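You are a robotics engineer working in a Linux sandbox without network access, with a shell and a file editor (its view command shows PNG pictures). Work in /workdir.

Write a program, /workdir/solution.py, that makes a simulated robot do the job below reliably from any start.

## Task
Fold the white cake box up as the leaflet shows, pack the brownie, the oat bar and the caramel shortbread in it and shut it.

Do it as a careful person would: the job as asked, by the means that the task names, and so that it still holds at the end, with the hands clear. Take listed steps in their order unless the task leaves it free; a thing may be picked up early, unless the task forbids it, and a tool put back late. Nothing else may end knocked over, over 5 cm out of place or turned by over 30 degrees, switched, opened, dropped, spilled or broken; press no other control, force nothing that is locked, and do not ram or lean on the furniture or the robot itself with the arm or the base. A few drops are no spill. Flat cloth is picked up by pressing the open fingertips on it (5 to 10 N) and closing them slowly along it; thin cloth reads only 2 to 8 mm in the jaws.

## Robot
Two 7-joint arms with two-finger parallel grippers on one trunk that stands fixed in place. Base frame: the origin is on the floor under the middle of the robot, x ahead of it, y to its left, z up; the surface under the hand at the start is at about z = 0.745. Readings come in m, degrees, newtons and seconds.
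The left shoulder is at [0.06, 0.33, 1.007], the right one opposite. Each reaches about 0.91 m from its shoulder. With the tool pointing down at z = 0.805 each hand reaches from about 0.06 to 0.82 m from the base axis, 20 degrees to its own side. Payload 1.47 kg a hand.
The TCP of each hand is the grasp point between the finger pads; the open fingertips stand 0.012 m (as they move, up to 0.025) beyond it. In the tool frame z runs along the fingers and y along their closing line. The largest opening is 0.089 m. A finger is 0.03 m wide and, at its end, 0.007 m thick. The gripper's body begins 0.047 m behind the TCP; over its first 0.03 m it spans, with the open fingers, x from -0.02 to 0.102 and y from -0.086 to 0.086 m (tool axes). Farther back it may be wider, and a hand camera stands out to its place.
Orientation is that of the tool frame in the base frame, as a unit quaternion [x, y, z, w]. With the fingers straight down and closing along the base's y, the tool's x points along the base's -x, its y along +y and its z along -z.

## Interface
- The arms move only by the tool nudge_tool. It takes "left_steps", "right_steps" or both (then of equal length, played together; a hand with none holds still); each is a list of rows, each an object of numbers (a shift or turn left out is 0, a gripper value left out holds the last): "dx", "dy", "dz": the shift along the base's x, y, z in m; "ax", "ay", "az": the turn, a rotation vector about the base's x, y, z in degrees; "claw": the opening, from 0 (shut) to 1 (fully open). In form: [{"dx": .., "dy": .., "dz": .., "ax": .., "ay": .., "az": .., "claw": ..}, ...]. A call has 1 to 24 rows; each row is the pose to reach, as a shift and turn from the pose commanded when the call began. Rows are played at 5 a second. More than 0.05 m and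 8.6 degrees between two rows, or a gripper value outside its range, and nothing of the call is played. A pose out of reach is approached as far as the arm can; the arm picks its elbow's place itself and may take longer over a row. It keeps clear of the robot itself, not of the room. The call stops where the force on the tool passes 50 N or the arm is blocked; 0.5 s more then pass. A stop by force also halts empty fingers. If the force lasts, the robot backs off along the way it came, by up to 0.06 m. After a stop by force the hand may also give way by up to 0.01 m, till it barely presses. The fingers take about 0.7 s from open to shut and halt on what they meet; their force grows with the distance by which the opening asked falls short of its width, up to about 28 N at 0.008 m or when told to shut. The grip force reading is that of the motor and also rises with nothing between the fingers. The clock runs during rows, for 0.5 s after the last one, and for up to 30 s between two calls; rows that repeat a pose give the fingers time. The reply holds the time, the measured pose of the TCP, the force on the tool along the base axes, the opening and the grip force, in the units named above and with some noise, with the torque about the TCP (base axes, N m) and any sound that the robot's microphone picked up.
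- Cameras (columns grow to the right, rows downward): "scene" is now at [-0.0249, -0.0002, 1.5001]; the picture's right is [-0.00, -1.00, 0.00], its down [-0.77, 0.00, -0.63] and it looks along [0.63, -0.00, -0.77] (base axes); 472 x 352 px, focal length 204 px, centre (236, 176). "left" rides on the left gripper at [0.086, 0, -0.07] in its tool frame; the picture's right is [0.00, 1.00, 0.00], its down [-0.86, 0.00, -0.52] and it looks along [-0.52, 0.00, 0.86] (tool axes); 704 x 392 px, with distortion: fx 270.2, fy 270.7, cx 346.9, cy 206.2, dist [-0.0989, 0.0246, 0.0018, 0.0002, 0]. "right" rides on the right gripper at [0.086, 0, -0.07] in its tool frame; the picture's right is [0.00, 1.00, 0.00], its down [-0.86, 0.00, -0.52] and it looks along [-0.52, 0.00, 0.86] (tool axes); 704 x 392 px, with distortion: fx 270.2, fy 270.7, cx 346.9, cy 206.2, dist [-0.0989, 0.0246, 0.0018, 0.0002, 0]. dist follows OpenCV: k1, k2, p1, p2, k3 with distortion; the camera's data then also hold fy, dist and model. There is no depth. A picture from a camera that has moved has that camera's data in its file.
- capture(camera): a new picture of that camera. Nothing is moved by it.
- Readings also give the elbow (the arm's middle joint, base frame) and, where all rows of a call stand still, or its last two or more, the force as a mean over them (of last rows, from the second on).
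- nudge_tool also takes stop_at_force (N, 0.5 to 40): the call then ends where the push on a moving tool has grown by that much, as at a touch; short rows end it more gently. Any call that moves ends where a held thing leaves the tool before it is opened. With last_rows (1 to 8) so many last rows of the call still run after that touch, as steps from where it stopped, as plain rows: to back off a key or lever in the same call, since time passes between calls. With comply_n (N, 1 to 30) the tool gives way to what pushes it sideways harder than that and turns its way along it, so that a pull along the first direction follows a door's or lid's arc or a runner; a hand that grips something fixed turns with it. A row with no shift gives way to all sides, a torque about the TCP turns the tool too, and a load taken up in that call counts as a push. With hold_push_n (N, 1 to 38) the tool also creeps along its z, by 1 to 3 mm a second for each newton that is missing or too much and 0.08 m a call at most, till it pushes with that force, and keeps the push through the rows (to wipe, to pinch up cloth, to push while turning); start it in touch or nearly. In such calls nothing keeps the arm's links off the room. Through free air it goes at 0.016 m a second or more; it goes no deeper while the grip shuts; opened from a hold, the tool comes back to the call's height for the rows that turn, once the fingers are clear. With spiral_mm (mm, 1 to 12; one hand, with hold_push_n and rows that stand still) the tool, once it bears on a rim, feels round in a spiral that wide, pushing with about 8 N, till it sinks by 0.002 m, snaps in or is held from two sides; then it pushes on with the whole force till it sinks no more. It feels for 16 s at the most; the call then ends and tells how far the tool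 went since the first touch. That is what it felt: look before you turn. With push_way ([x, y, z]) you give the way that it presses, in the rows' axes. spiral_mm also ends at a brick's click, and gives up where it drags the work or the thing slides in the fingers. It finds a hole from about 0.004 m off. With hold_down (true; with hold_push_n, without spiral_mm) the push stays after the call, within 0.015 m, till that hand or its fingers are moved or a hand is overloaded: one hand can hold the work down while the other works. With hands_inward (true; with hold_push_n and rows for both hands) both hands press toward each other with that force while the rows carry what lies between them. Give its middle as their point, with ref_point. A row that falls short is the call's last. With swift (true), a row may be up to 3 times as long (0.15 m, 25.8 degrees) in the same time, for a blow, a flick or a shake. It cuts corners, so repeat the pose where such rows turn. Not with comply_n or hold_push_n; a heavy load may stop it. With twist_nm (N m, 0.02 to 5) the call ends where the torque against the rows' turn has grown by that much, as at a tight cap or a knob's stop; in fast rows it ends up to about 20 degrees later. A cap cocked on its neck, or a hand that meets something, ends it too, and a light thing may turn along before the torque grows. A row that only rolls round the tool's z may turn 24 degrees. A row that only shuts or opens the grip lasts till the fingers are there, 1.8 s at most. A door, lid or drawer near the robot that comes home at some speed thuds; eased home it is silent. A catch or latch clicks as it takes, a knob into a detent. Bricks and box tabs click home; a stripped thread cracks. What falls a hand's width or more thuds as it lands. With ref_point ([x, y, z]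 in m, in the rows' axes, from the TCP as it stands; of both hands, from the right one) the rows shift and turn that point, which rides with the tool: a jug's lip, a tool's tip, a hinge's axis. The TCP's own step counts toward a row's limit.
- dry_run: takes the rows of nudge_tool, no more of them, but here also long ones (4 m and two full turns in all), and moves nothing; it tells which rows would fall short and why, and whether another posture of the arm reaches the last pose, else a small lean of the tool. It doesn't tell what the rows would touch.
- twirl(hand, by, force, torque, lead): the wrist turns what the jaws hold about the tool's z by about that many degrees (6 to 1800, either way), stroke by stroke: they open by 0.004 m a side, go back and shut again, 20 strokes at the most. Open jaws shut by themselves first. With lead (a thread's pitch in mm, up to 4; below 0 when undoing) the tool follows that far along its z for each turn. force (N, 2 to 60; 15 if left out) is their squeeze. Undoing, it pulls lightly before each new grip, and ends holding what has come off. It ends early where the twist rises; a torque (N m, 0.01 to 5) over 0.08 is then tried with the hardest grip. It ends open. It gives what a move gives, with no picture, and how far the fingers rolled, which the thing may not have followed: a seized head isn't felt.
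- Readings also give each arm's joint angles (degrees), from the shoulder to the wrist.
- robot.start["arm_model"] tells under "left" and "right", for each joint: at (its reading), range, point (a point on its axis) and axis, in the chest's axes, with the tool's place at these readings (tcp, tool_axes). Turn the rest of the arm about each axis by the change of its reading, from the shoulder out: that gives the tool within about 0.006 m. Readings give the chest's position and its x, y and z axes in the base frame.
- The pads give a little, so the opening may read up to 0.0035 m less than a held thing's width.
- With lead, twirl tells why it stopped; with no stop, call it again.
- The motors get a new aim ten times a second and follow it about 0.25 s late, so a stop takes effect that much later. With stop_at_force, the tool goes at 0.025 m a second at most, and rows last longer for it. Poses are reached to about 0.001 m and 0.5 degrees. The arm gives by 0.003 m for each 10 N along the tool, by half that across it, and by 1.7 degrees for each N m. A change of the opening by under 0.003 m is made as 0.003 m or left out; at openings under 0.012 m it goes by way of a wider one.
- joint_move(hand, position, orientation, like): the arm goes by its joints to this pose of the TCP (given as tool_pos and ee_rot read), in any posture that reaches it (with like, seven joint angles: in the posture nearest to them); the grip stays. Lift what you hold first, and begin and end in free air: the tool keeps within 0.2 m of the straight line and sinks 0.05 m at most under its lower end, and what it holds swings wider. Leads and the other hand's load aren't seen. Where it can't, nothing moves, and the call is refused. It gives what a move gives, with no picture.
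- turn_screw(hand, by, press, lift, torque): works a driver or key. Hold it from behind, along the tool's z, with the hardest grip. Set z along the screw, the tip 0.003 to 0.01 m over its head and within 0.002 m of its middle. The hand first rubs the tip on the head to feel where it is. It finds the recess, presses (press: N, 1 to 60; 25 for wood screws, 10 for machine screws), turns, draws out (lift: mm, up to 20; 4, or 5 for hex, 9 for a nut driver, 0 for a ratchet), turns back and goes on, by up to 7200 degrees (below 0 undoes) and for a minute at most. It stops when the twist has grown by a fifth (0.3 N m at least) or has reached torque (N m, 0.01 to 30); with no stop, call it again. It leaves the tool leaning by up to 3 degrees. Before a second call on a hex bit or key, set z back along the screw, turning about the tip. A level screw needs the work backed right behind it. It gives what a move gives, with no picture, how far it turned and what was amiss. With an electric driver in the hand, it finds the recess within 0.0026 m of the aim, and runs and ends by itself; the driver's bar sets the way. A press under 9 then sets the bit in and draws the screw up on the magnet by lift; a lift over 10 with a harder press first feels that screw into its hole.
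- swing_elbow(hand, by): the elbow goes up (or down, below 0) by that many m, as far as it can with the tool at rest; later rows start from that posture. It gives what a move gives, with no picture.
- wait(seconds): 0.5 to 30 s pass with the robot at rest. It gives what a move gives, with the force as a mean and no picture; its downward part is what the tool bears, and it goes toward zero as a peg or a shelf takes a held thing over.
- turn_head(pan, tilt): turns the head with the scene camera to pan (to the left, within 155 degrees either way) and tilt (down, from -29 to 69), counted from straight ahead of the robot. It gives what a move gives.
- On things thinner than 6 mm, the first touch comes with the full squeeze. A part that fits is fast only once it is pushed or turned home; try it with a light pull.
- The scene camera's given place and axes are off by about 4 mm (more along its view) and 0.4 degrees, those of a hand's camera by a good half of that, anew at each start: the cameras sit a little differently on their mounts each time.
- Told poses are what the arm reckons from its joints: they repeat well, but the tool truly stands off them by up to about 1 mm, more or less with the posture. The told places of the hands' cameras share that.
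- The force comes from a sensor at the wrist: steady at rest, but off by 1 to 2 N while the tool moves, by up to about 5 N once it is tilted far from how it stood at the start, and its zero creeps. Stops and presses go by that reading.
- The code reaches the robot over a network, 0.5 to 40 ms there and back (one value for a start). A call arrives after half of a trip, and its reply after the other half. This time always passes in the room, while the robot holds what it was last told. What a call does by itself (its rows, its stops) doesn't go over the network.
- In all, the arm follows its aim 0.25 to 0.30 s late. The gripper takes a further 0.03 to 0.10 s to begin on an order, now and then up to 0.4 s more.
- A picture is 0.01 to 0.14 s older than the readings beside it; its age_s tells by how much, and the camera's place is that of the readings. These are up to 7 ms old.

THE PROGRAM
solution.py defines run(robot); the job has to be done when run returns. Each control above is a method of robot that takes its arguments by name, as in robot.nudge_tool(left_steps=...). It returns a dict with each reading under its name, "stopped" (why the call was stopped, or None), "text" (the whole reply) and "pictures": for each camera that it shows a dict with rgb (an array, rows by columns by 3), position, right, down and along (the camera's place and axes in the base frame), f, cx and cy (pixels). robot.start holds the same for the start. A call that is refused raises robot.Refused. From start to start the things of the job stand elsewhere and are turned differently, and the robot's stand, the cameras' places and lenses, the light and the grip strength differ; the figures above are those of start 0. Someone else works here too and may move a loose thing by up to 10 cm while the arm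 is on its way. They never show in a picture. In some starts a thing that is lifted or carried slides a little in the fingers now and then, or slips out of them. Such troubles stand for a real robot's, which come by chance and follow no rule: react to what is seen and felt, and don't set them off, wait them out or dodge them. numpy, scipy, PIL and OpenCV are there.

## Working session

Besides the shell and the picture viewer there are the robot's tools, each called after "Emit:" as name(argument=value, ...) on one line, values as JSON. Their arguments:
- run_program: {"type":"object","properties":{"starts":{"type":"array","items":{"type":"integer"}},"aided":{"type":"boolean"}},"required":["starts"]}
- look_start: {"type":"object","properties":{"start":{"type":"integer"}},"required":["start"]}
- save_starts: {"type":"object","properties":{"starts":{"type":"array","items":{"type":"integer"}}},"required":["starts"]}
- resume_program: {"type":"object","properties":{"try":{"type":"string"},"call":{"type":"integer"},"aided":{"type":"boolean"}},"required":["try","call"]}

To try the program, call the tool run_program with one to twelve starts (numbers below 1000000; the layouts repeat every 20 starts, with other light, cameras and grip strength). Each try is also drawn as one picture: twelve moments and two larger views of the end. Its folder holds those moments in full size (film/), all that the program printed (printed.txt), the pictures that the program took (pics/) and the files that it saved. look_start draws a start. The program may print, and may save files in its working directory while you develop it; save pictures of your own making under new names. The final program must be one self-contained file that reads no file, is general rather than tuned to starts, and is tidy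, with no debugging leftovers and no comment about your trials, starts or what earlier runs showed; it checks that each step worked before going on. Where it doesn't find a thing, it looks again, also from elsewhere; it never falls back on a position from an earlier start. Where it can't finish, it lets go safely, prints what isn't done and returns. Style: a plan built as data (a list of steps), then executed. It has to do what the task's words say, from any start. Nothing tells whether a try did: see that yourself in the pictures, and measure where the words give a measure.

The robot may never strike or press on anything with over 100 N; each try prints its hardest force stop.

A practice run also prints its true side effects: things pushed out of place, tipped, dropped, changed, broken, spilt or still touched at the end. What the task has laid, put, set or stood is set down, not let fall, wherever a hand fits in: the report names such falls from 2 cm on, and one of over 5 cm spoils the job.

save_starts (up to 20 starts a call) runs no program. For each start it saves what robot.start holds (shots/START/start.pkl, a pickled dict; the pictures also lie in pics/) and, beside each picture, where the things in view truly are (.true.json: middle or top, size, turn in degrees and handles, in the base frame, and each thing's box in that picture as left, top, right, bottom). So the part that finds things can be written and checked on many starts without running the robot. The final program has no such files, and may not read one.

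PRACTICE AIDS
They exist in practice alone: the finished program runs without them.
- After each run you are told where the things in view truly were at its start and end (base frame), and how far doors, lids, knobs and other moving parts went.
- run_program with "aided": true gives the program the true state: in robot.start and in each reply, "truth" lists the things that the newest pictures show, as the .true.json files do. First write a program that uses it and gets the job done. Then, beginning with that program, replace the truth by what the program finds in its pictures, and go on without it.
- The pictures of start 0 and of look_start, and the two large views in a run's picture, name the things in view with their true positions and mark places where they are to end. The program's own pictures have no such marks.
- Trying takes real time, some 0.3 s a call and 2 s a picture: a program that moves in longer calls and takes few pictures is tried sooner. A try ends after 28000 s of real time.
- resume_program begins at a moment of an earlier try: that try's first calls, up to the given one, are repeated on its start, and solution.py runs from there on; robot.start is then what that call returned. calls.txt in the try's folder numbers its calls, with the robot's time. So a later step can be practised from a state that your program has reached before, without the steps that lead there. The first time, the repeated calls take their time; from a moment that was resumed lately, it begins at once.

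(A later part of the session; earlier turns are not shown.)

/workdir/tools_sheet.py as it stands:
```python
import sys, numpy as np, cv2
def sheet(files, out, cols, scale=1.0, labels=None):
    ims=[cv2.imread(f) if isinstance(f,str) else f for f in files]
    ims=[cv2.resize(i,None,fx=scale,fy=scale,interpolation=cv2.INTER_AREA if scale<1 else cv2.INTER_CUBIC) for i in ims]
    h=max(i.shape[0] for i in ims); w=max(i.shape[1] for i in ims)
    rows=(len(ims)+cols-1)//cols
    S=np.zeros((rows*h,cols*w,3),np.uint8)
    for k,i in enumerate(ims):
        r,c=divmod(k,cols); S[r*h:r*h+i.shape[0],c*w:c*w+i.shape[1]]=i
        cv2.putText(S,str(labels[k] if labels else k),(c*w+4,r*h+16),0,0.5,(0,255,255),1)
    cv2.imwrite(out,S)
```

```bash
cd /workdir; ls -R runs/002_start1 | head -60; cat runs/002_start1/calls.txt; head -c 3000 runs/002_start1/printed.txt; grep "'name'" runs/002_start1/printed.txt | sort -u -t: -k2,2 | cut -c1-400
```

```text
runs/002_start1:
calls.txt
film
film.png
pics
printed.txt
solution.py

runs/002_start1/film:
00_0s.png
01_0s.png
02_6s.png
03_6s.png
04_6s.png
05_6s.png
06_11s.png
07_11s.png
08_11s.png
09_11s.png
10_11s.png
11_11s.png

runs/002_start1/pics:
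000_left.json
000_left.png
000_right.json
000_right.png
000_scene.json
000_scene.png
002_left.json
002_left.png
004_left.json
004_left.png
007_left.json
007_left.png
009_left.json
009_left.png
011_left.json
011_left.png
012_scene.json
012_scene.png
1 2.2 s nudge_tool
2 2.2 s capture
3 4.0 s nudge_tool
4 4.0 s capture
5 6.4 s nudge_tool
6 6.5 s capture
7 9.2 s nudge_tool
8 9.3 s capture
9 11.2 s nudge_tool
10 11.2 s capture
11 11.2 s capture
['Refused', 'start']
{'name': 'white cake box', 'centre': [0.571, 0.164, 0.746], 'size': [0.173, 0.183, 0.003], 'yaw': -14.0, 'tilt': 0, 'foot_top_z': [0.745, 0.748]}
{'name': 'brownie', 'centre': [0.643, -0.114, 0.765], 'size': [0.055, 0.055, 0.024], 'yaw': 159.0, 'tilt': 0, 'foot_top_z': [0.753, 0.777]}
{'name': 'white cake box inside', 'top': [0.572, 0.166, 0.748], 'size': [0.146, 0.146], 'yaw': -14.0}
{'name': 'oat bar', 'centre': [0.605, -0.196, 0.764], 'size': [0.085, 0.045, 0.022], 'yaw': 152.0, 'tilt': 0, 'foot_top_z': [0.753, 0.775]}
{'name': 'caramel shortbread', 'centre': [0.567, -0.278, 0.764], 'size': [0.072, 0.042, 0.022], 'yaw': 157.0, 'tilt': 0, 'foot_top_z': [0.753, 0.775]}
{'name': 'white cake box left side', 'centre': [0.463, 0.192, 0.746], 'moves': 'turns', 'axis': [0.25, 0.97, 0.0], 'pivot': [0.488, 0.186, 0.746], 'now': 0.0, 'shut_open': [90.0, 0.0]}
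{'name': 'white cake box left back ear', 'centre': [0.492, 0.305, 0.746], 'handles': [[0.507, 0.324, 0.746]], 'moves': 'turns', 'axis': [0.97, -0.25, 0.0], 'pivot': [0.484, 0.278, 0.746], 'now': 0.0, 'shut_open': [90.0, 0.0]}
{'name': 'white cake box left front ear', 'centre': [0.434, 0.078, 0.746], 'handles': [[0.438, 0.054, 0.746]], 'moves': 'turns', 'axis': [-0.97, 0.25, 0.0], 'pivot': [0.44, 0.107, 0.746], 'now': -0.0, 'shut_open': [90.0, 0.0]}
{'name': 'serving slate', 'centre': [0.605, -0.196, 0.749], 'size': [0.125, 0.28, 0.008], 'yaw': 155.0, 'tilt': 0, 'foot_top_z': [0.745, 0.753]}
{'name': 'white cake box inner wall', 'centre': [0.528, -0.005, 0.746], 'handles': [[0.524, -0.021, 0.746]], 'moves': 'turns', 'axis': [-0.97, 0.25, 0.0], 'pivot': [0.534, 0.02, 0.746], 'now': 0.0, 'shut_open': [90.0, 0.0]}
{'name': 'white cake box front wall', 'centre': [0.542, 0.051, 0.746], 'moves': 'turns', 'axis': [-0.97, 0.25, 0.0], 'pivot': [0.549, 0.076, 0.746], 'now': -0.0, 'shut_open': [90.0, 0.0]}
{'name': 'white cake box back wall', 'centre': [0.601, 0.278, 0.746], 'moves': 'turns', 'axis': [0.97, -0.25, 0.0], 'pivot': [0.594, 0.253, 0.746], 'now': -0.0, 'shut_open': [90.0, 0.0]}
{'name': 'white cake box wall top', 'centre': [0.535, 0.023, 0.746], 'moves': 'turns', 'axis': [-0.97, 0.25, 0.0], 'pivot': [0.536, 0.026, 0.746], 'now': -0.0, 'shut_open': [90.0, 0.0]}
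{'name': 'white cake box left lid wing', 'centre': [0.531, 0.415, 0.746], 'handles': [[0.519, 0.43, 0.746]], 'moves': 'turns', 'axis': [0.25, 0.97, 0.0], 'pivot': [0.549, 0.407, 0.746], 'now': 0.0, 'shut_open': [90.0, 0.0]}
{'name': 'white cake box right side', 'centre': [0.68, 0.136, 0.746], 'moves': 'turns', 'axis': [-0.25, -0.97, 0.0], 'pivot': [0.655, 0.143, 0.746], 'now': 0.0, 'shut_open': [90.0, 0.0]}
{'name': 'white cake box lid', 'centre': [0.628, 0.386, 0.746], 'moves': 'turns', 'axis': [0.97, -0.25, 0.0], 'pivot': [0.607, 0.302, 0.746], 'now': 0.0, 'shut_open': [90.0, 0.0]}
t: 2.2
left_tool_pos: [0.6199, 0.2203, 1.0]
left_ee_rot: [-0.001, 0.906, -0.001, 0.424]
left_force: [-0.4, 0.0, -0.1]
left_moment: [-0.05, -0{'name': 'brownie', 'centre': [0.643, -0.114, 0.765], 'size': [0.055, 0.055, 0.024], 'yaw': 159.0, 'tilt': 0, 'foot_top_z': [0.753, 0.777]}
{'name': 'cake box leaflet', 'centre': [0.882, 0.111, 0.878], 'size': [0.42, 0.193, 0.265], 'yaw': -88.0, 'tilt': 0, 'foot_top_z': [0.745, 1.01]}
{'name': 'caramel shortbread', 'centre': [0.567, -0.278, 0.764], 'size': [0.072, 0.042, 0.022], 'yaw': 157.0, 'tilt': 0, 'foot_top_z': [0.753, 0.775]}
{'name': 'oat bar', 'centre': [0.605, -0.196, 0.764], 'size': [0.085, 0.045, 0.022], 'yaw': 152.0, 'tilt': 0, 'foot_top_z': [0.753, 0.775]}
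{'name': 'serving slate', 'centre': [0.605, -0.196, 0.749], 'size': [0.125, 0.28, 0.008], 'yaw': 155.0, 'tilt': 0, 'foot_top_z': [0.745, 0.753]}
{'name': 'white cake box back wall', 'centre': [0.601, 0.278, 0.746], 'moves': 'turns', 'axis': [0.97, -0.25, 0.0], 'pivot': [0.594, 0.253, 0.746], 'now': -0.0, 'shut_open': [90.0, 0.0]}
{'name': 'white cake box front wall', 'centre': [0.542, 0.051, 0.746], 'moves': 'turns', 'axis': [-0.97, 0.25, 0.0], 'pivot': [0.549, 0.076, 0.746], 'now': -0.0, 'shut_open': [90.0, 0.0]}
{'name': 'white cake box inner wall', 'centre': [0.528, -0.005, 0.746], 'handles': [[0.524, -0.021, 0.746]], 'moves': 'turns', 'axis': [-0.97, 0.25, 0.0], 'pivot': [0.534, 0.02, 0.746], 'now': 0.0, 'shut_open': [90.0, 0.0]}
{'name': 'white cake box inside', 'top': [0.572, 0.166, 0.748], 'size': [0.146, 0.146], 'yaw': -14.0}
{'name': 'white cake box left back ear', 'centre': [0.492, 0.305, 0.746], 'handles': [[0.507, 0.324, 0.746]], 'moves': 'turns', 'axis': [0.97, -0.25, 0.0], 'pivot': [0.484, 0.278, 0.746], 'now': 0.0, 'shut_open': [90.0, 0.0]}
{'name': 'white cake box left front ear', 'centre': [0.434, 0.078, 0.746], 'handles': [[0.438, 0.054, 0.746]], 'moves': 'turns', 'axis': [-0.97, 0.25, 0.0], 'pivot': [0.44, 0.107, 0.746], 'now': -0.0, 'shut_open': [90.0, 0.0]}
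{'name': 'white cake box left lid wing', 'centre': [0.531, 0.415, 0.746], 'handles': [[0.519, 0.43, 0.746]], 'moves': 'turns', 'axis': [0.25, 0.97, 0.0], 'pivot': [0.549, 0.407, 0.746], 'now': 0.0, 'shut_open': [90.0, 0.0]}
{'name': 'white cake box left side', 'centre': [0.463, 0.192, 0.746], 'moves': 'turns', 'axis': [0.25, 0.97, 0.0], 'pivot': [0.488, 0.186, 0.746], 'now': 0.0, 'shut_open': [90.0, 0.0]}
{'name': 'white cake box lid', 'centre': [0.628, 0.386, 0.746], 'moves': 'turns', 'axis': [0.97, -0.25, 0.0], 'pivot': [0.607, 0.302, 0.746], 'now': 0.0, 'shut_open': [90.0, 0.0]}
{'name': 'white cake box right back ear', 'centre': [0.709, 0.25, 0.746], 'handles': [[0.71, 0.272, 0.746]], 'moves': 'turns', 'axis': [0.97, -0.25, 0.0], 'pivot': [0.703, 0.222, 0.746], 'now': 0.0, 'shut_open': [90.0, 0.0]}
{'name': 'white cake box right front ear', 'centre': [0.651, 0.023, 0.746], 'handles': [[0.641, 0.002, 0.746]], 'moves': 'turns', 'axis': [-0.97, 0.25, 0.0], 'pivot': [0.659, 0.051, 0.746], 'now': -0.0, 'shut_open': [90.0, 0.0]}
{'name': 'white cake box right side', 'centre': [0.68, 0.136, 0.746], 'moves': 'turns', 'axis': [-0.25, -0.97, 0.0], 'pivot': [0.655, 0.143, 0.746], 'now': 0.0, 'shut_open': [90.0, 0.0]}
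{'name': 'white cake box wall top', 'centre': [0.535, 0.023, 0.746], 'moves': 'turns', 'axis': [-0.97, 0.25, 0.0], 'pivot': [0.536, 0.026, 0.746], 'now': -0.0, 'shut_open': [90.0, 0.0]}
{'name': 'white cake box', 'centre': [0.571, 0.164, 0.746], 'size': [0.173, 0.183, 0.003], 'yaw': -14.0, 'tilt': 0, 'foot_top_z': [0.745, 0.748]}
```

View /workdir/runs/002_start1/film.png

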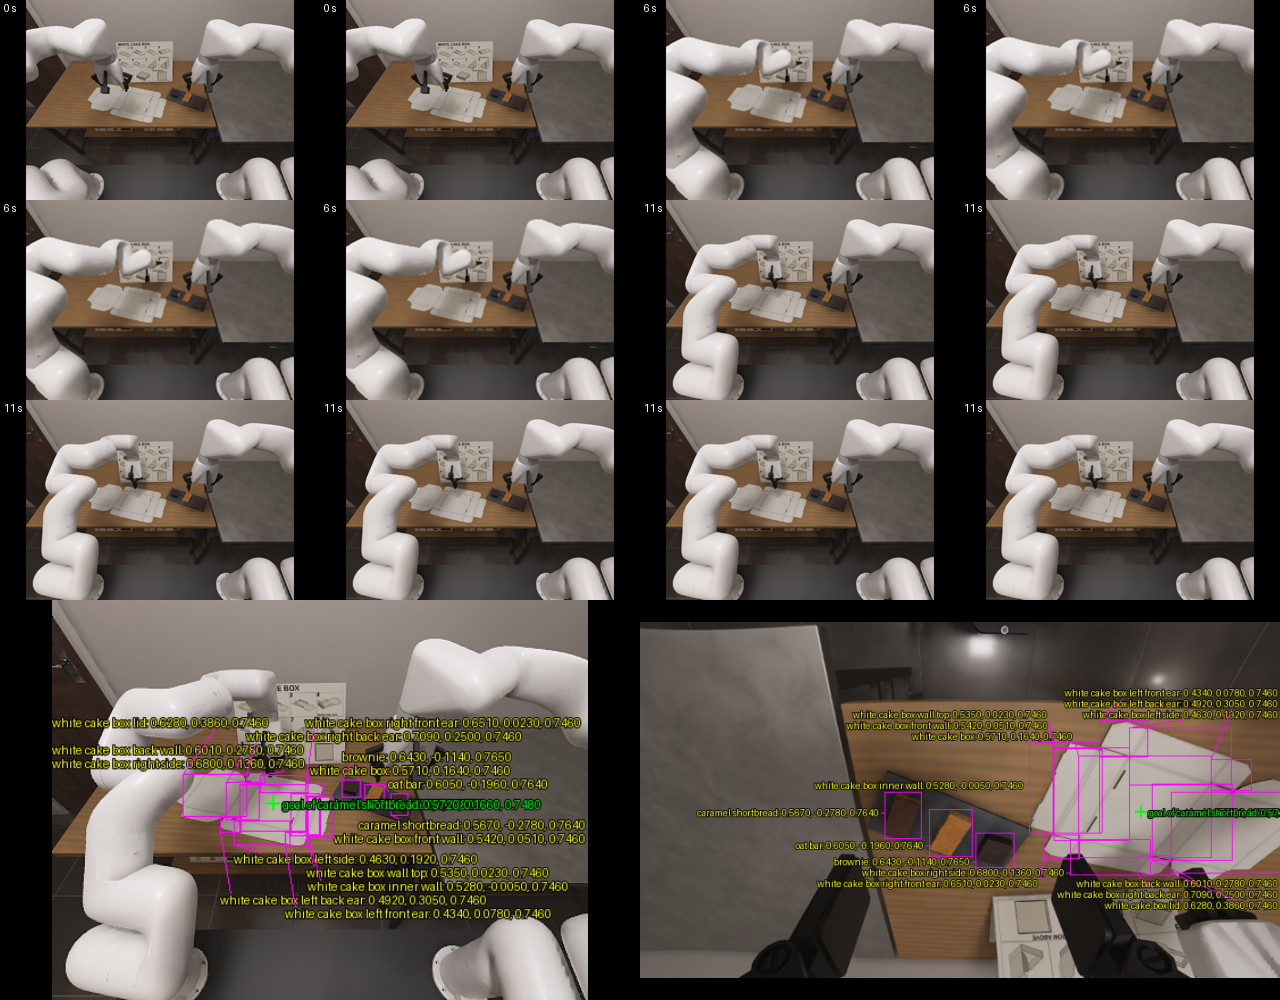

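```bash
cd /workdir; python3 -c "
from tools_sheet import *
d='runs/002_start1/pics/'
sheet([cv2.rotate(cv2.imread(d+f),cv2.ROTATE_180) for f in ['002_left.png','004_left.png','007_left.png','009_left.png','011_left.png']],'view/a.png',2,1.2)"
```

```text
(no output)
```

View /workdir/view/a.png

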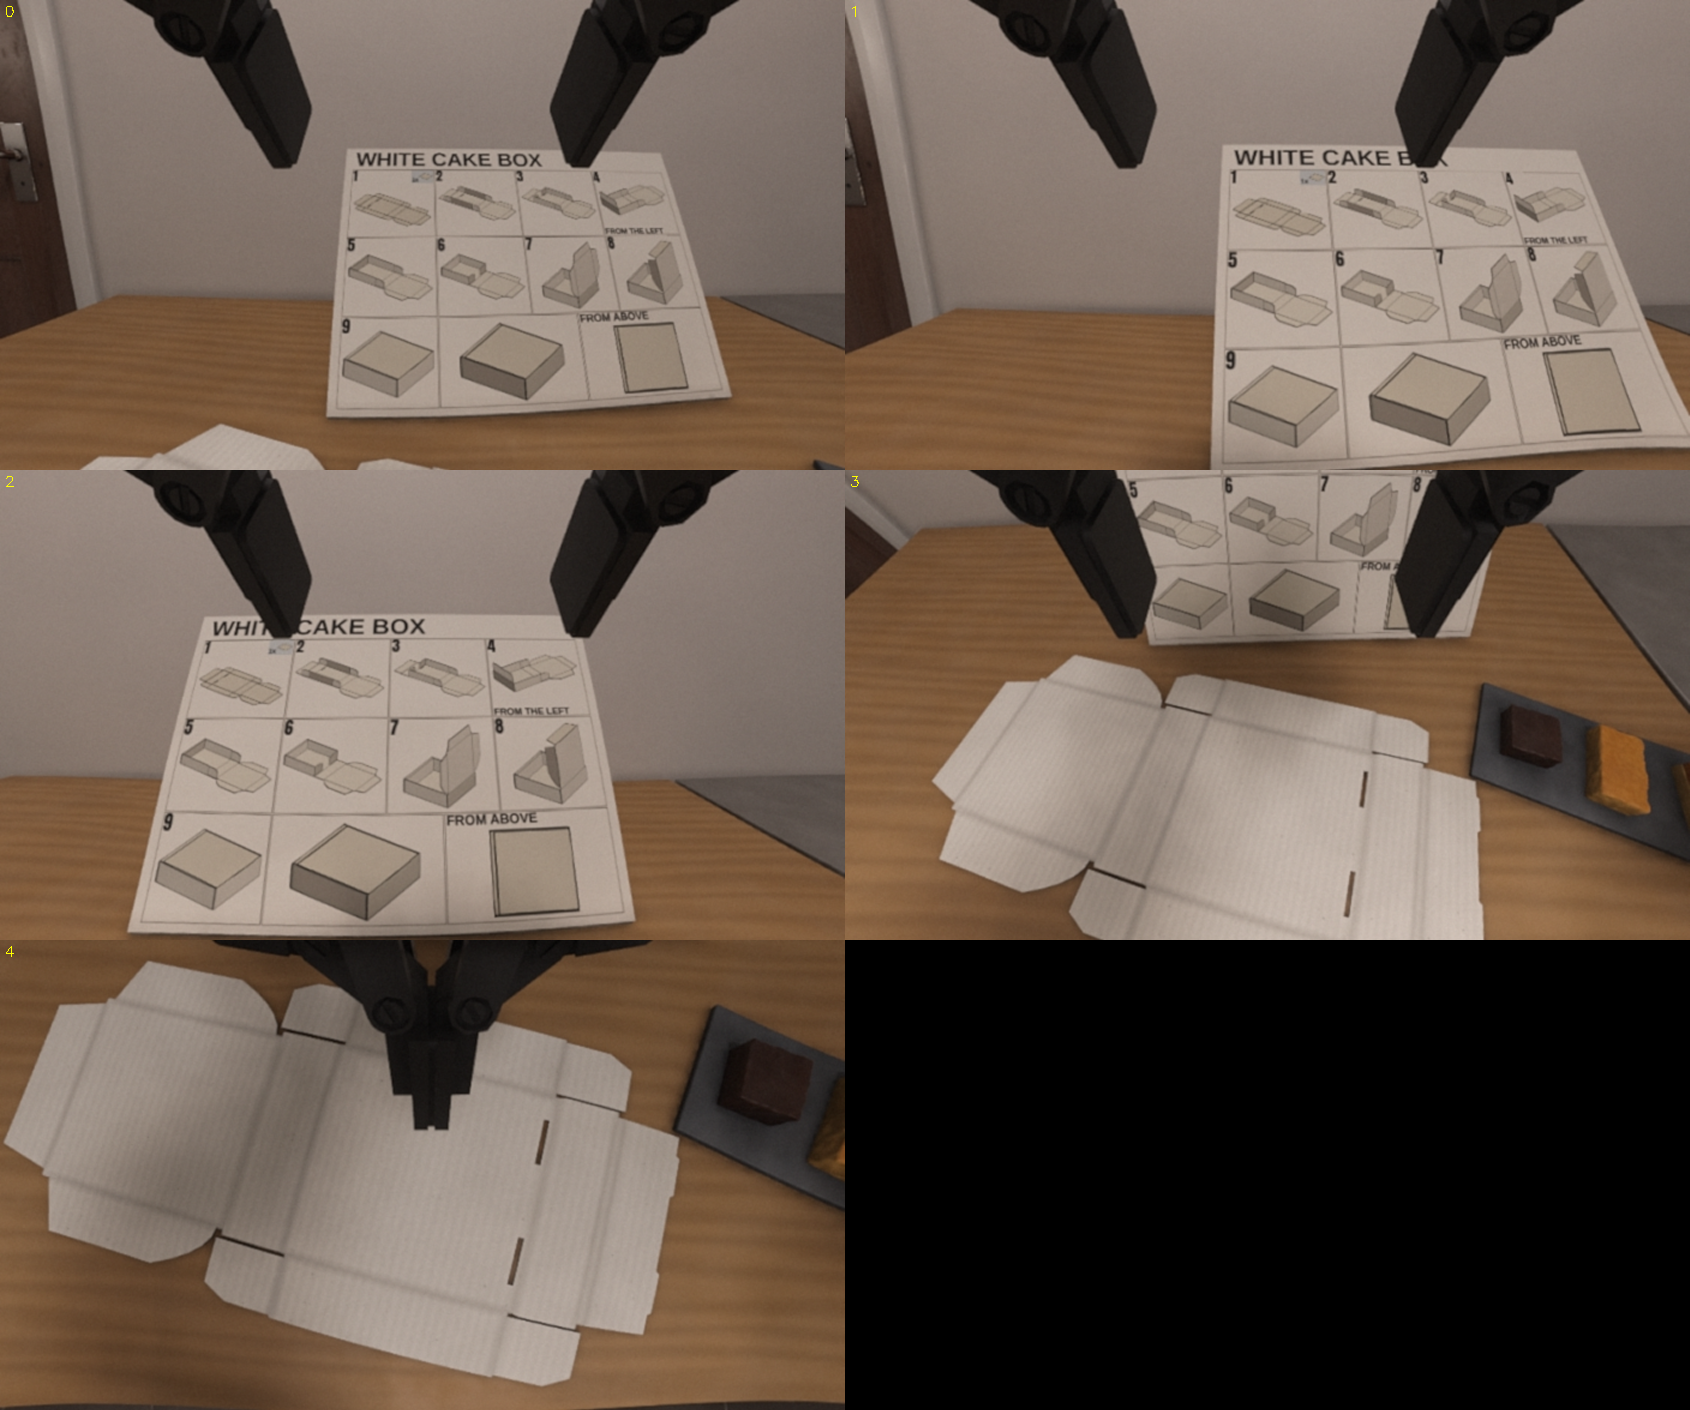

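```bash
cd /workdir; cat > solution.py <<'E'
import numpy as np
from scipy.spatial.transform import Rotation as R

def goto(robot, st, hand, pos, rot, claw=None):
    p0=np.array(st[hand+'_tool_pos']); r0=R.from_quat(st[hand+'_ee_rot'])
    d=np.array(pos)-p0; rv=(rot*r0.inv()).as_rotvec(degrees=True)
    n=int(max(np.linalg.norm(d)/0.04,np.linalg.norm(rv)/8,1))+1
    rows=[]
    for i in range(1,n+1):
        f=i/n
        r=dict(dx=d[0]*f,dy=d[1]*f,dz=d[2]*f,ax=rv[0]*f,ay=rv[1]*f,az=rv[2]*f)
        if claw is not None: r['claw']=claw
        rows.append({k:float(v) for k,v in r.items()})
    st=robot.nudge_tool(**{hand+'_steps':rows})
    print(st['stopped'],st[hand+'_tool_pos'],st[hand+'_ee_rot'],st[hand+'_joint angles'])
    return st
def run(robot):
    st=robot.start
    down=R.from_quat([0,1,0,0])
    tilt=R.from_euler('y',-35,degrees=True)*down
    st=goto(robot,st,'left',[0.62,0.22,1.04],tilt)
    st=goto(robot,st,'left',[0.80,0.21,1.04],tilt)
    robot.capture(camera='left')
    st=goto(robot,st,'left',[0.80,0.02,1.04],tilt)
    robot.capture(camera='left')
    st=goto(robot,st,'left',[0.78,0.02,0.97],tilt)
    robot.capture(camera='left')
    st=goto(robot,st,'left',[0.78,0.21,0.97],tilt)
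    robot.capture(camera='left')
    st=goto(robot,st,'left',[0.55,0.21,1.0],down)
    # look at the left fingers with the right camera
    look=R.from_euler('z',90,degrees=True)*R.from_euler('y',-59,degrees=True)*down
    st=goto(robot,st,'right',[0.55,-0.05,1.1],look)
    st=goto(robot,st,'right',[0.55,0.05,1.1],look)
    robot.capture(camera='right')
    st=goto(robot,st,'left',[0.55,0.21,1.0],down,claw=0)
    robot.capture(camera='right')
    st=goto(robot,st,'left',[0.55,0.21,1.0],R.from_euler('z',90,degrees=True)*down,claw=0)
    robot.capture(camera='right')
    st=goto(robot,st,'left',[0.55,0.21,1.0],R.from_euler('z',90,degrees=True)*down,claw=0.5)
    robot.capture(camera='right')
    st=goto(robot,st,'left',[0.55,0.21,1.0],R.from_euler('z',90,degrees=True)*down,claw=1)
    robot.capture(camera='right')
E
```

```text
(no output)
```

Emit:
run_program(starts=[1], aided=true)

```text
start 1: the program ran to its end; ended at 23 s after 21 calls; force stops 0; side effects: none; picture: runs/003_start1/film.png
truly, at the start (base frame, m): white cake box middle [0.571, 0.164, 0.746], turned -14.0 degrees; brownie middle [0.643, -0.114, 0.765], turned 159.0 degrees; white cake box inside top [0.572, 0.166, 0.748], turned -14.0 degrees; oat bar middle [0.605, -0.196, 0.764], turned 152.0 degrees; caramel shortbread middle [0.567, -0.278, 0.764], turned 157.0 degrees; white cake box left side middle [0.463, 0.192, 0.746], turned to 0.0 degrees (shut 90.0, open 0.0); white cake box left back ear middle [0.492, 0.305, 0.746], turned to 0.0 degrees (shut 90.0, open 0.0); white cake box left front ear middle [0.434, 0.078, 0.746], turned to -0.0 degrees (shut 90.0, open 0.0); serving slate middle [0.605, -0.196, 0.749], turned 155.0 degrees; white cake box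 inner wall middle [0.528, -0.005, 0.746], turned to 0.0 degrees (shut 90.0, open 0.0); white cake box front wall middle [0.542, 0.051, 0.746], turned to -0.0 degrees (shut 90.0, open 0.0); white cake box back wall middle [0.601, 0.278, 0.746], turned to -0.0 degrees (shut 90.0, open 0.0); white cake box wall top middle [0.535, 0.023, 0.746], turned to -0.0 degrees (shut 90.0, open 0.0); white cake box left lid wing middle [0.531, 0.415, 0.746], turned to 0.0 degrees (shut 90.0, open 0.0); white cake box right side middle [0.68, 0.136, 0.746], turned to 0.0 degrees (shut 90.0, open 0.0); white cake box lid middle [0.628, 0.386, 0.746], turned to 0.0 degrees (shut 90.0, open 0.0)
truly, at the end (base frame, m): white cake box middle [0.571, 0.164, 0.746], turned -14.0 degrees; brownie middle [0.643, -0.114, 0.765], turned 159.0 degrees; white cake box inside top [0.572, 0.166, 0.748], turned -14.0 degrees; oat bar middle [0.605, -0.196, 0.764], turned 152.0 degrees; caramel shortbread middle [0.567, -0.278, 0.764], turned 157.0 degrees; white cake box back wall middle [0.601, 0.278, 0.746], turned to -0.0 degrees (shut 90.0, open 0.0); white cake box left side middle [0.463, 0.192, 0.746], turned to 0.0 degrees (shut 90.0, open 0.0); white cake box left back ear middle [0.492, 0.305, 0.746], turned to 0.0 degrees (shut 90.0, open 0.0); white cake box right side middle [0.68, 0.136, 0.746], turned to 0.0 degrees (shut 90.0, open 0.0); white cake box front wall middle [0.542, 0.051, 0.746], turned to -0.0 degrees (shut 90.0, open 0.0); white cake box right back ear middle [0.709, 0.25, 0.746], turned to 0.0 degrees (shut 90.0, open 0.0); white cake box left front ear middle [0.434, 0.078, 0.746], turned to -0.0 degrees (shut 90.0, open 0.0); white cake box wall top middle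 [0.535, 0.023, 0.746], turned to -0.0 degrees (shut 90.0, open 0.0); white cake box lid middle [0.628, 0.386, 0.746], turned to 0.0 degrees (shut 90.0, open 0.0); white cake box left lid wing middle [0.531, 0.415, 0.746], turned to 0.0 degrees (shut 90.0, open 0.0); white cake box right front ear middle [0.651, 0.023, 0.746], turned to -0.0 degrees (shut 90.0, open 0.0)
truly, parts that move: white cake box left side turns from 90 (shut) to 0 (open) degrees: 0 at the start, 0 to 0 on the way, 0 at the end; white cake box left back ear turns from 90 (shut) to 0 (open) degrees: 0 at the start, 0 to 0 on the way, 0 at the end; white cake box left front ear turns from 90 (shut) to 0 (open) degrees: -0 at the start, -0 to -0 on the way, -0 at the end; white cake box inner wall turns from 90 (shut) to 0 (open) degrees: 0 at the start, 0 to 0 on the way, 0 at the end; white cake box front wall turns from 90 (shut) to 0 (open) degrees: -0 at the start, -0 to -0 on the way, -0 at the end; white cake box back wall turns from 90 (shut) to 0 (open) degrees: -0 at the start, -0 to -0 on the way, -0 at the end; white cake box wall top turns from 90 (shut) to 0 (open) degrees: -0 at the start, -0 to -0 on the way, -0 at the end; white cake box left lid wing turns from 90 (shut) to 0 (open) degrees: 0 at the start, 0 to 0 on the way, 0 at the end
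None [0.6197, 0.2201, 1.0405] [-0.001, 0.954, -0.001, 0.301] [32.3, -3.9, -19.7, 122.9, -18.1, 27.6, -154.0]
None [0.8004, 0.2099, 1.0391] [-0.001, 0.954, -0.001, 0.301] [21.1, 32.3, -14.7, 76.2, 2.6, 37.8, -170.4]
None [0.7999, 0.0202, 1.0414] [-0.001, 0.953, 0.003, 0.301] [33.1, 52.6, -17.1, 41.4, -2.0, 55.4, -152.8]
None [0.7804, 0.0191, 0.9702] [0.004, 0.954, 0.0, 0.301] [38.6, 46.0, -20.1, 65.4, -2.2, 38.8, -150.8]
None [0.7792, 0.2081, 0.9685] [0.0, 0.954, 0.0, 0.299] [19.9, 30.7, -11.5, 89.9, -1.9, 25.8, -166.8]
None [0.5503, 0.2127, 1.0002] [0.0, 1.0, -0.003, 0.001] [19.8, 5.4, -6.8, 105.1, 0.9, 69.4, -167.2]
None [0.5225, -0.0787, 1.0872] [-0.504, 0.762, 0.288, 0.285] [147.9, -115.9, -36.8, 115.5, -88.9, 99.7, -175.6]
None [0.5213, -0.0755, 1.0894] [-0.503, 0.764, 0.286, 0.286] [148.0, -115.3, -37.1, 115.5, -89.1, 99.4, -174.9]
None [0.5496, 0.2099, 1.0] [0.0, 1.0, 0.003, 0.001] [20.2, 5.4, -6.5, 105.1, 0.3, 69.4, -166.5]
None [0.55, 0.2097, 1.0003] [0.708, -0.706, 0.0, 0.0] [22.2, 5.6, -8.8, 104.8, 0.9, 69.6, -76.7]
None [0.5501, 0.2097, 1.0003] [0.708, -0.706, 0.0, 0.0] [22.2, 5.6, -8.8, 104.8, 1.0, 69.6, -76.7]
None [0.5505, 0.2103, 0.999] [-0.706, 0.709, 0.0, 0.0] [22.1, 5.6, -8.8, 105.0, 1.0, 69.4, -77.3]
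```

```bash
cd /workdir; ls runs/003_start1/pics/*png; python3 -c "
from tools_sheet import *
import glob
fs=sorted(glob.glob('runs/003_start1/pics/*png'))[3:]
sheet([cv2.rotate(cv2.imread(f),cv2.ROTATE_180)[60:,60:640] for f in fs[:4]],'view/a.png',2,1.6)
sheet([cv2.rotate(cv2.imread(f),cv2.ROTATE_180) for f in fs[4:]],'view/b.png',2,1.0)"
```

```text
runs/003_start1/pics/000_left.png
runs/003_start1/pics/000_right.png
runs/003_start1/pics/000_scene.png
runs/003_start1/pics/003_left.png
runs/003_start1/pics/006_left.png
runs/003_start1/pics/008_left.png
runs/003_start1/pics/010_left.png
runs/003_start1/pics/015_right.png
runs/003_start1/pics/018_right.png
runs/003_start1/pics/020_right.png
runs/003_start1/pics/022_right.png
runs/003_start1/pics/025_right.png
```

View /workdir/view/a.png

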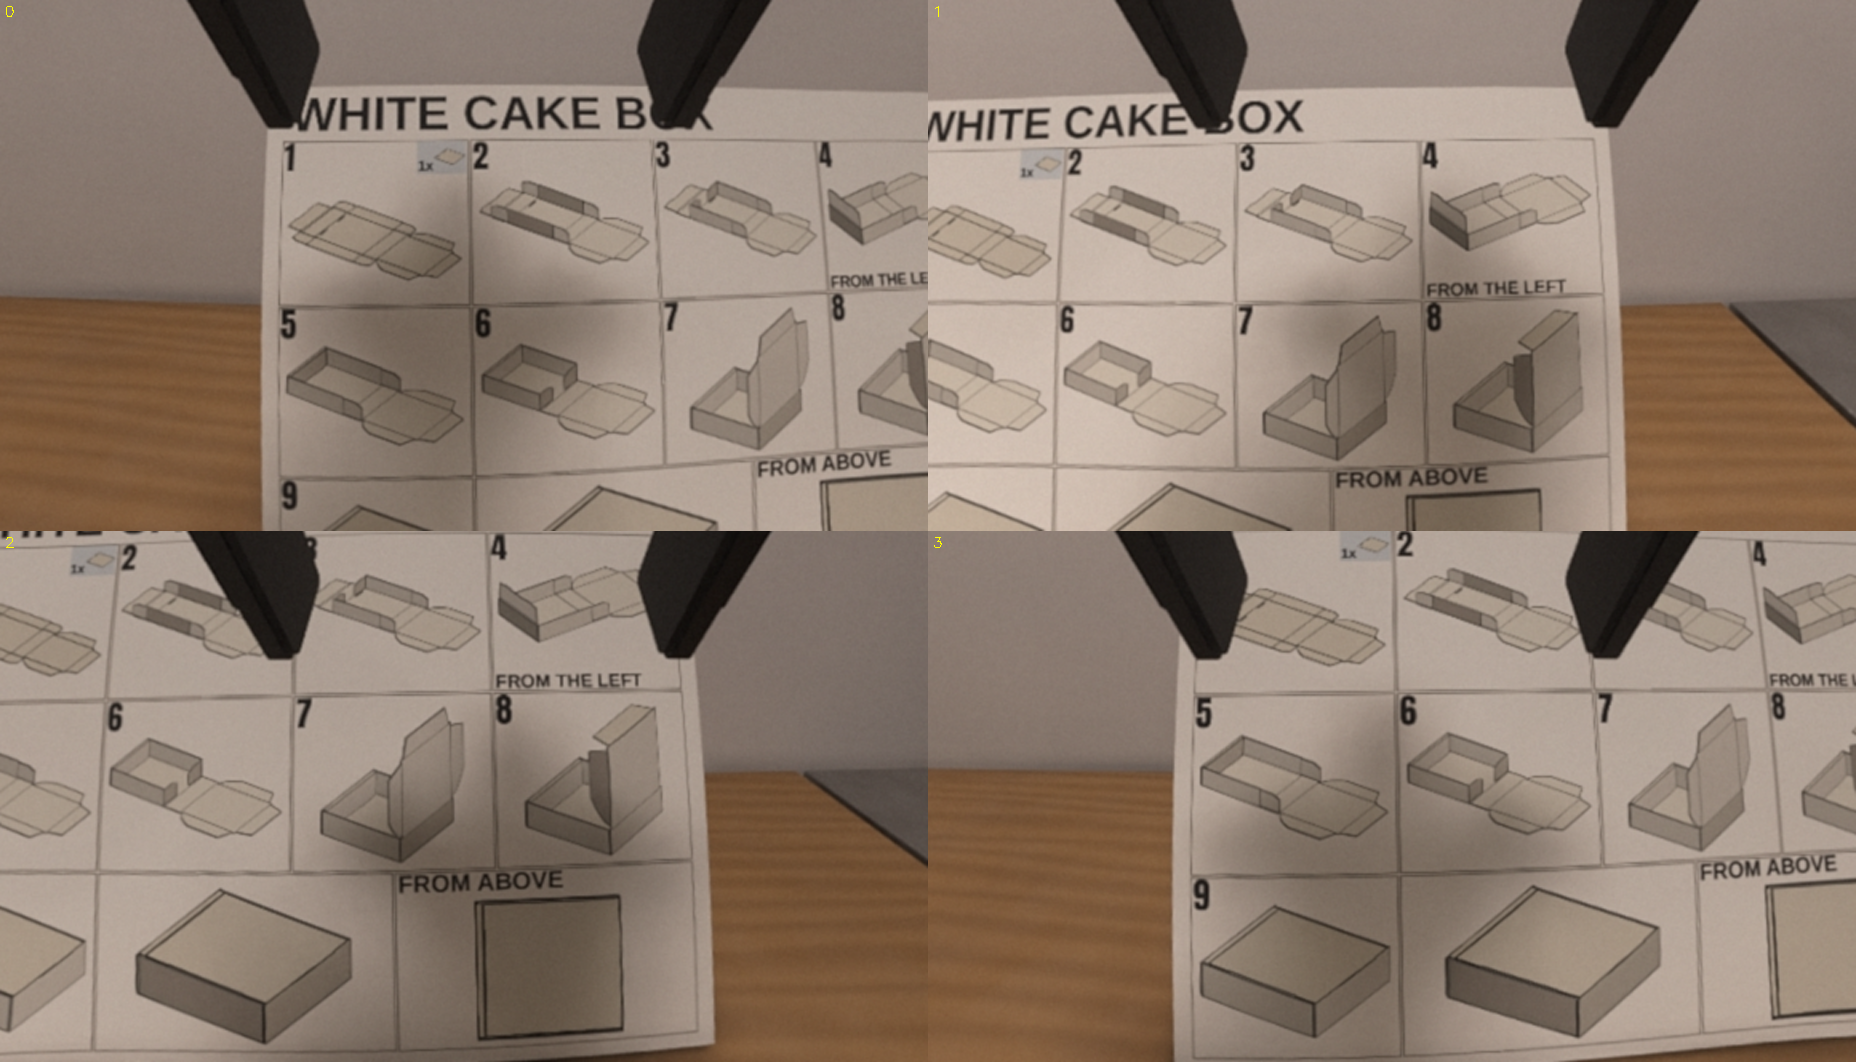

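View /workdir/view/b.png

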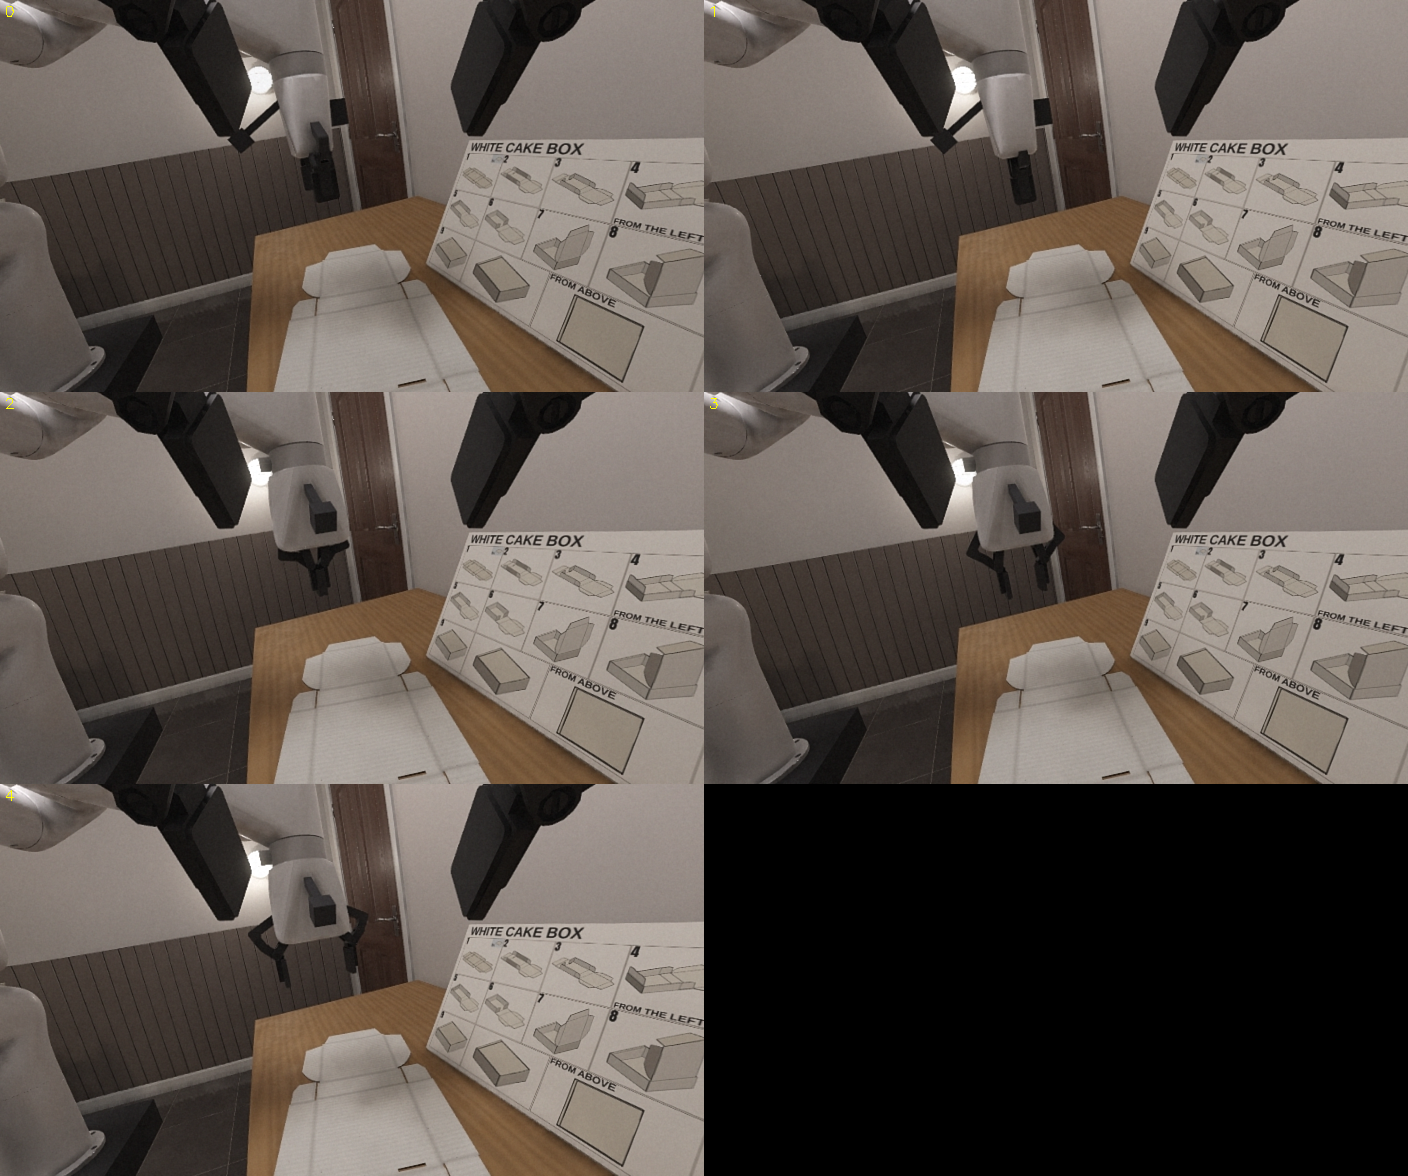

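```bash
cd /workdir; python3 -c "import mujoco" ; pip list 2>/dev/null | head -40; which gcc g++ cc; cat > geo.py <<'E'
import json,glob,numpy as np,collections
acc=collections.defaultdict(list)
for i in range(20):
    T={}
    for c in ['scene','left','right']:
        for t in json.load(open(f'shots/{i}/pics/000_{c}.true.json'))['things']: T[t['name']]=t
    b=T['white cake box']; c=np.array(b['centre'][:2])
    a=np.array(T['white cake box lid']['centre'][:2])-np.array(T['white cake box inner wall']['centre'][:2]) if 'white cake box lid' in T and 'white cake box inner wall' in T else None
    y=np.arctan2(a[1],a[0])-np.pi/2 if a is not None else np.radians(b['yaw'])
    Rm=np.array([[np.cos(y),np.sin(y)],[-np.sin(y),np.cos(y)]])
    for n,t in T.items():
        if n.startswith('white'):
            for k in ['centre','pivot','top']:
                if k in t: acc[n,k].append(Rm@(np.array(t[k][:2])-c))
            if 'handles' in t: acc[n,'handle'].append(Rm@(np.array(t['handles'][0][:2])-c))
for k,v in sorted(acc.items()): print(k,len(v),np.round(np.mean(v,0)*1000,1),np.round(np.std(v,0)*1000,1))
E
python3 geo.py
cat > rect.py <<'E'
import json,numpy as np,cv2
def load(f):
    p=json.load(open(f.replace('.png','.json'))); p['rgb']=cv2.imread(f)[...,::-1].copy(); return p
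def project(p,P):
    d=P-np.array(p['position']); z=d@np.array(p['along']); x=d@np.array(p['right'])/z; y=d@np.array(p['down'])/z
    if 'dist' in p:
        k1,k2,p1,p2,k3=p['dist']; r2=x*x+y*y; g=1+k1*r2+k2*r2*r2+k3*r2**3
        x,y=x*g+2*p1*x*y+p2*(r2+2*x*x), y*g+p1*(r2+2*y*y)+2*p2*x*y
    return np.stack([p['f']*x+p['cx'],p.get('fy',p['f'])*y+p['cy']],-1)
def rectify(p,c,yaw,z,xr,yr,s):
    X,Y=np.meshgrid(np.arange(xr[1],xr[0],-s),np.arange(yr[1],yr[0],-s),indexing='ij')
    a=np.radians(yaw)
    P=np.stack([c[0]+np.cos(a)*X-np.sin(a)*Y,c[1]+np.sin(a)*X+np.cos(a)*Y,np.full_like(X,z)],-1)
    uv=project(p,P).astype(np.float32)
    return cv2.remap(p['rgb'],uv[...,0]-.5,uv[...,1]-.5,cv2.INTER_CUBIC)
if __name__=='__main__':
    p=load('runs/002_start1/pics/011_left.png')
    s=1/3000
    im=rectify(p,[0.5713,0.1643],-14.3,0.748,(-.16,.16),(-.22,.38),s)[...,::-1].copy()
    im=cv2.convertScaleAbs(im,alpha=1.4)
    for y in range(-200,380,20):
        u=int((0.38-y/1000)/s); cv2.line(im,(u,0),(u,12),(0,255,255)); cv2.putText(im,str(y),(u-12,24),0,.4,(0,255,255))
    for x in range(-140,160,20):
        v=int((0.16-x/1000)/s); cv2.line(im,(0,v),(12,v),(0,255,255)); cv2.putText(im,str(x),(14,v+4),0,.4,(0,255,255))
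    for y in range(-200,380,20):
        for x in range(-140,160,20): cv2.circle(im,(int((0.38-y/1000)/s),int((0.16-x/1000)/s)),1,(0,0,255),-1)
    cv2.imwrite('view/a.png',im)
E
python3 rect.py
```

```text
('white cake box', 'centre') 20 [0. 0.] [0. 0.]
('white cake box back wall', 'centre') 20 [ -0.  117.1] [0.6 0.3]
('white cake box back wall', 'pivot') 20 [ 0.  91.6] [0.5 0.4]
('white cake box front wall', 'centre') 20 [-1.000e-01 -1.172e+02] [0.7 0.5]
('white cake box front wall', 'pivot') 20 [  0.1 -91.5] [0.6 0.5]
('white cake box inner wall', 'centre') 16 [  -0.2 -174.5] [0.7 0.4]
('white cake box inner wall', 'handle') 16 [  -0.3 -191.6] [0.8 0.3]
('white cake box inner wall', 'pivot') 16 [-1.000e-01 -1.493e+02] [0.7 0.3]
('white cake box inside', 'top') 20 [-0.1  1.8] [0.4 0.5]
('white cake box left back ear', 'centre') 20 [-112.   116.8] [0.6 0.5]
('white cake box left back ear', 'handle') 20 [-101.8  138.7] [0.8 0.7]
('white cake box left back ear', 'pivot') 20 [-112.8   88.3] [0.5 0.7]
('white cake box left front ear', 'centre') 20 [-112.  -117.6] [0.7 0.6]
('white cake box left front ear', 'handle') 20 [-101.8 -140. ] [0.8 0.7]
('white cake box left front ear', 'pivot') 20 [-112.8  -88. ] [0.6 0.7]
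('white cake box left lid wing', 'centre') 7 [-101.8  232.6] [1.2 0.4]
('white cake box left lid wing', 'handle') 7 [-117.   244.5] [0.9 0.7]
('white cake box left lid wing', 'pivot') 7 [-81.9 229.5] [1.  0.5]
('white cake box left side', 'centre') 20 [-112.2   -0. ] [0.4 0.6]
('white cake box left side', 'pivot') 20 [-86.4  -0. ] [0.5 0.5]
('white cake box lid', 'centre') 10 [ -0.4 229.4] [1.  0.4]
('white cake box lid', 'pivot') 10 [-1.000e-01  1.426e+02] [0.5 0.4]
('white cake box right back ear', 'centre') 17 [111.9 116.8] [0.7 0.7]
('white cake box right back ear', 'handle') 17 [107.8 138.7] [0.8 0.8]
('white cake box right back ear', 'pivot') 17 [112.7  88.1] [0.5 0.7]
('white cake box right front ear', 'centre') 14 [ 111.9 -117.4] [0.8 0.8]
('white cake box right front ear', 'handle') 14 [ 107.8 -140.2] [0.9 0.8]
('white cake box right front ear', 'pivot') 14 [112.8 -88.3] [0.6 0.8]
('white cake box right lid wing', 'centre') 1 [100.8 232.8] [0. 0.]
('white cake box right lid wing', 'handle') 1 [116.6 244.8] [0. 0.]
('white cake box right lid wing', 'pivot') 1 [ 81.5 229.1] [0. 0.]
('white cake box right side', 'centre') 19 [112.2   0. ] [0.5 0.7]
('white cake box right side', 'pivot') 19 [86.6  0.1] [0.4 0.5]
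('white cake box wall top', 'centre') 20 [  -0.  -146.1] [0.7 0.4]
('white cake box wall top', 'pivot') 20 [-1.000e-01 -1.427e+02] [0.8 0.5]which: no gcc in (/usr/local/sbin:/usr/local/bin:/usr/sbin:/usr/bin:/sbin:/bin)
which: no g++ in (/usr/local/sbin:/usr/local/bin:/usr/sbin:/usr/bin:/sbin:/bin)
which: no cc in (/usr/local/sbin:/usr/local/bin:/usr/sbin:/usr/bin:/sbin:/bin)
```

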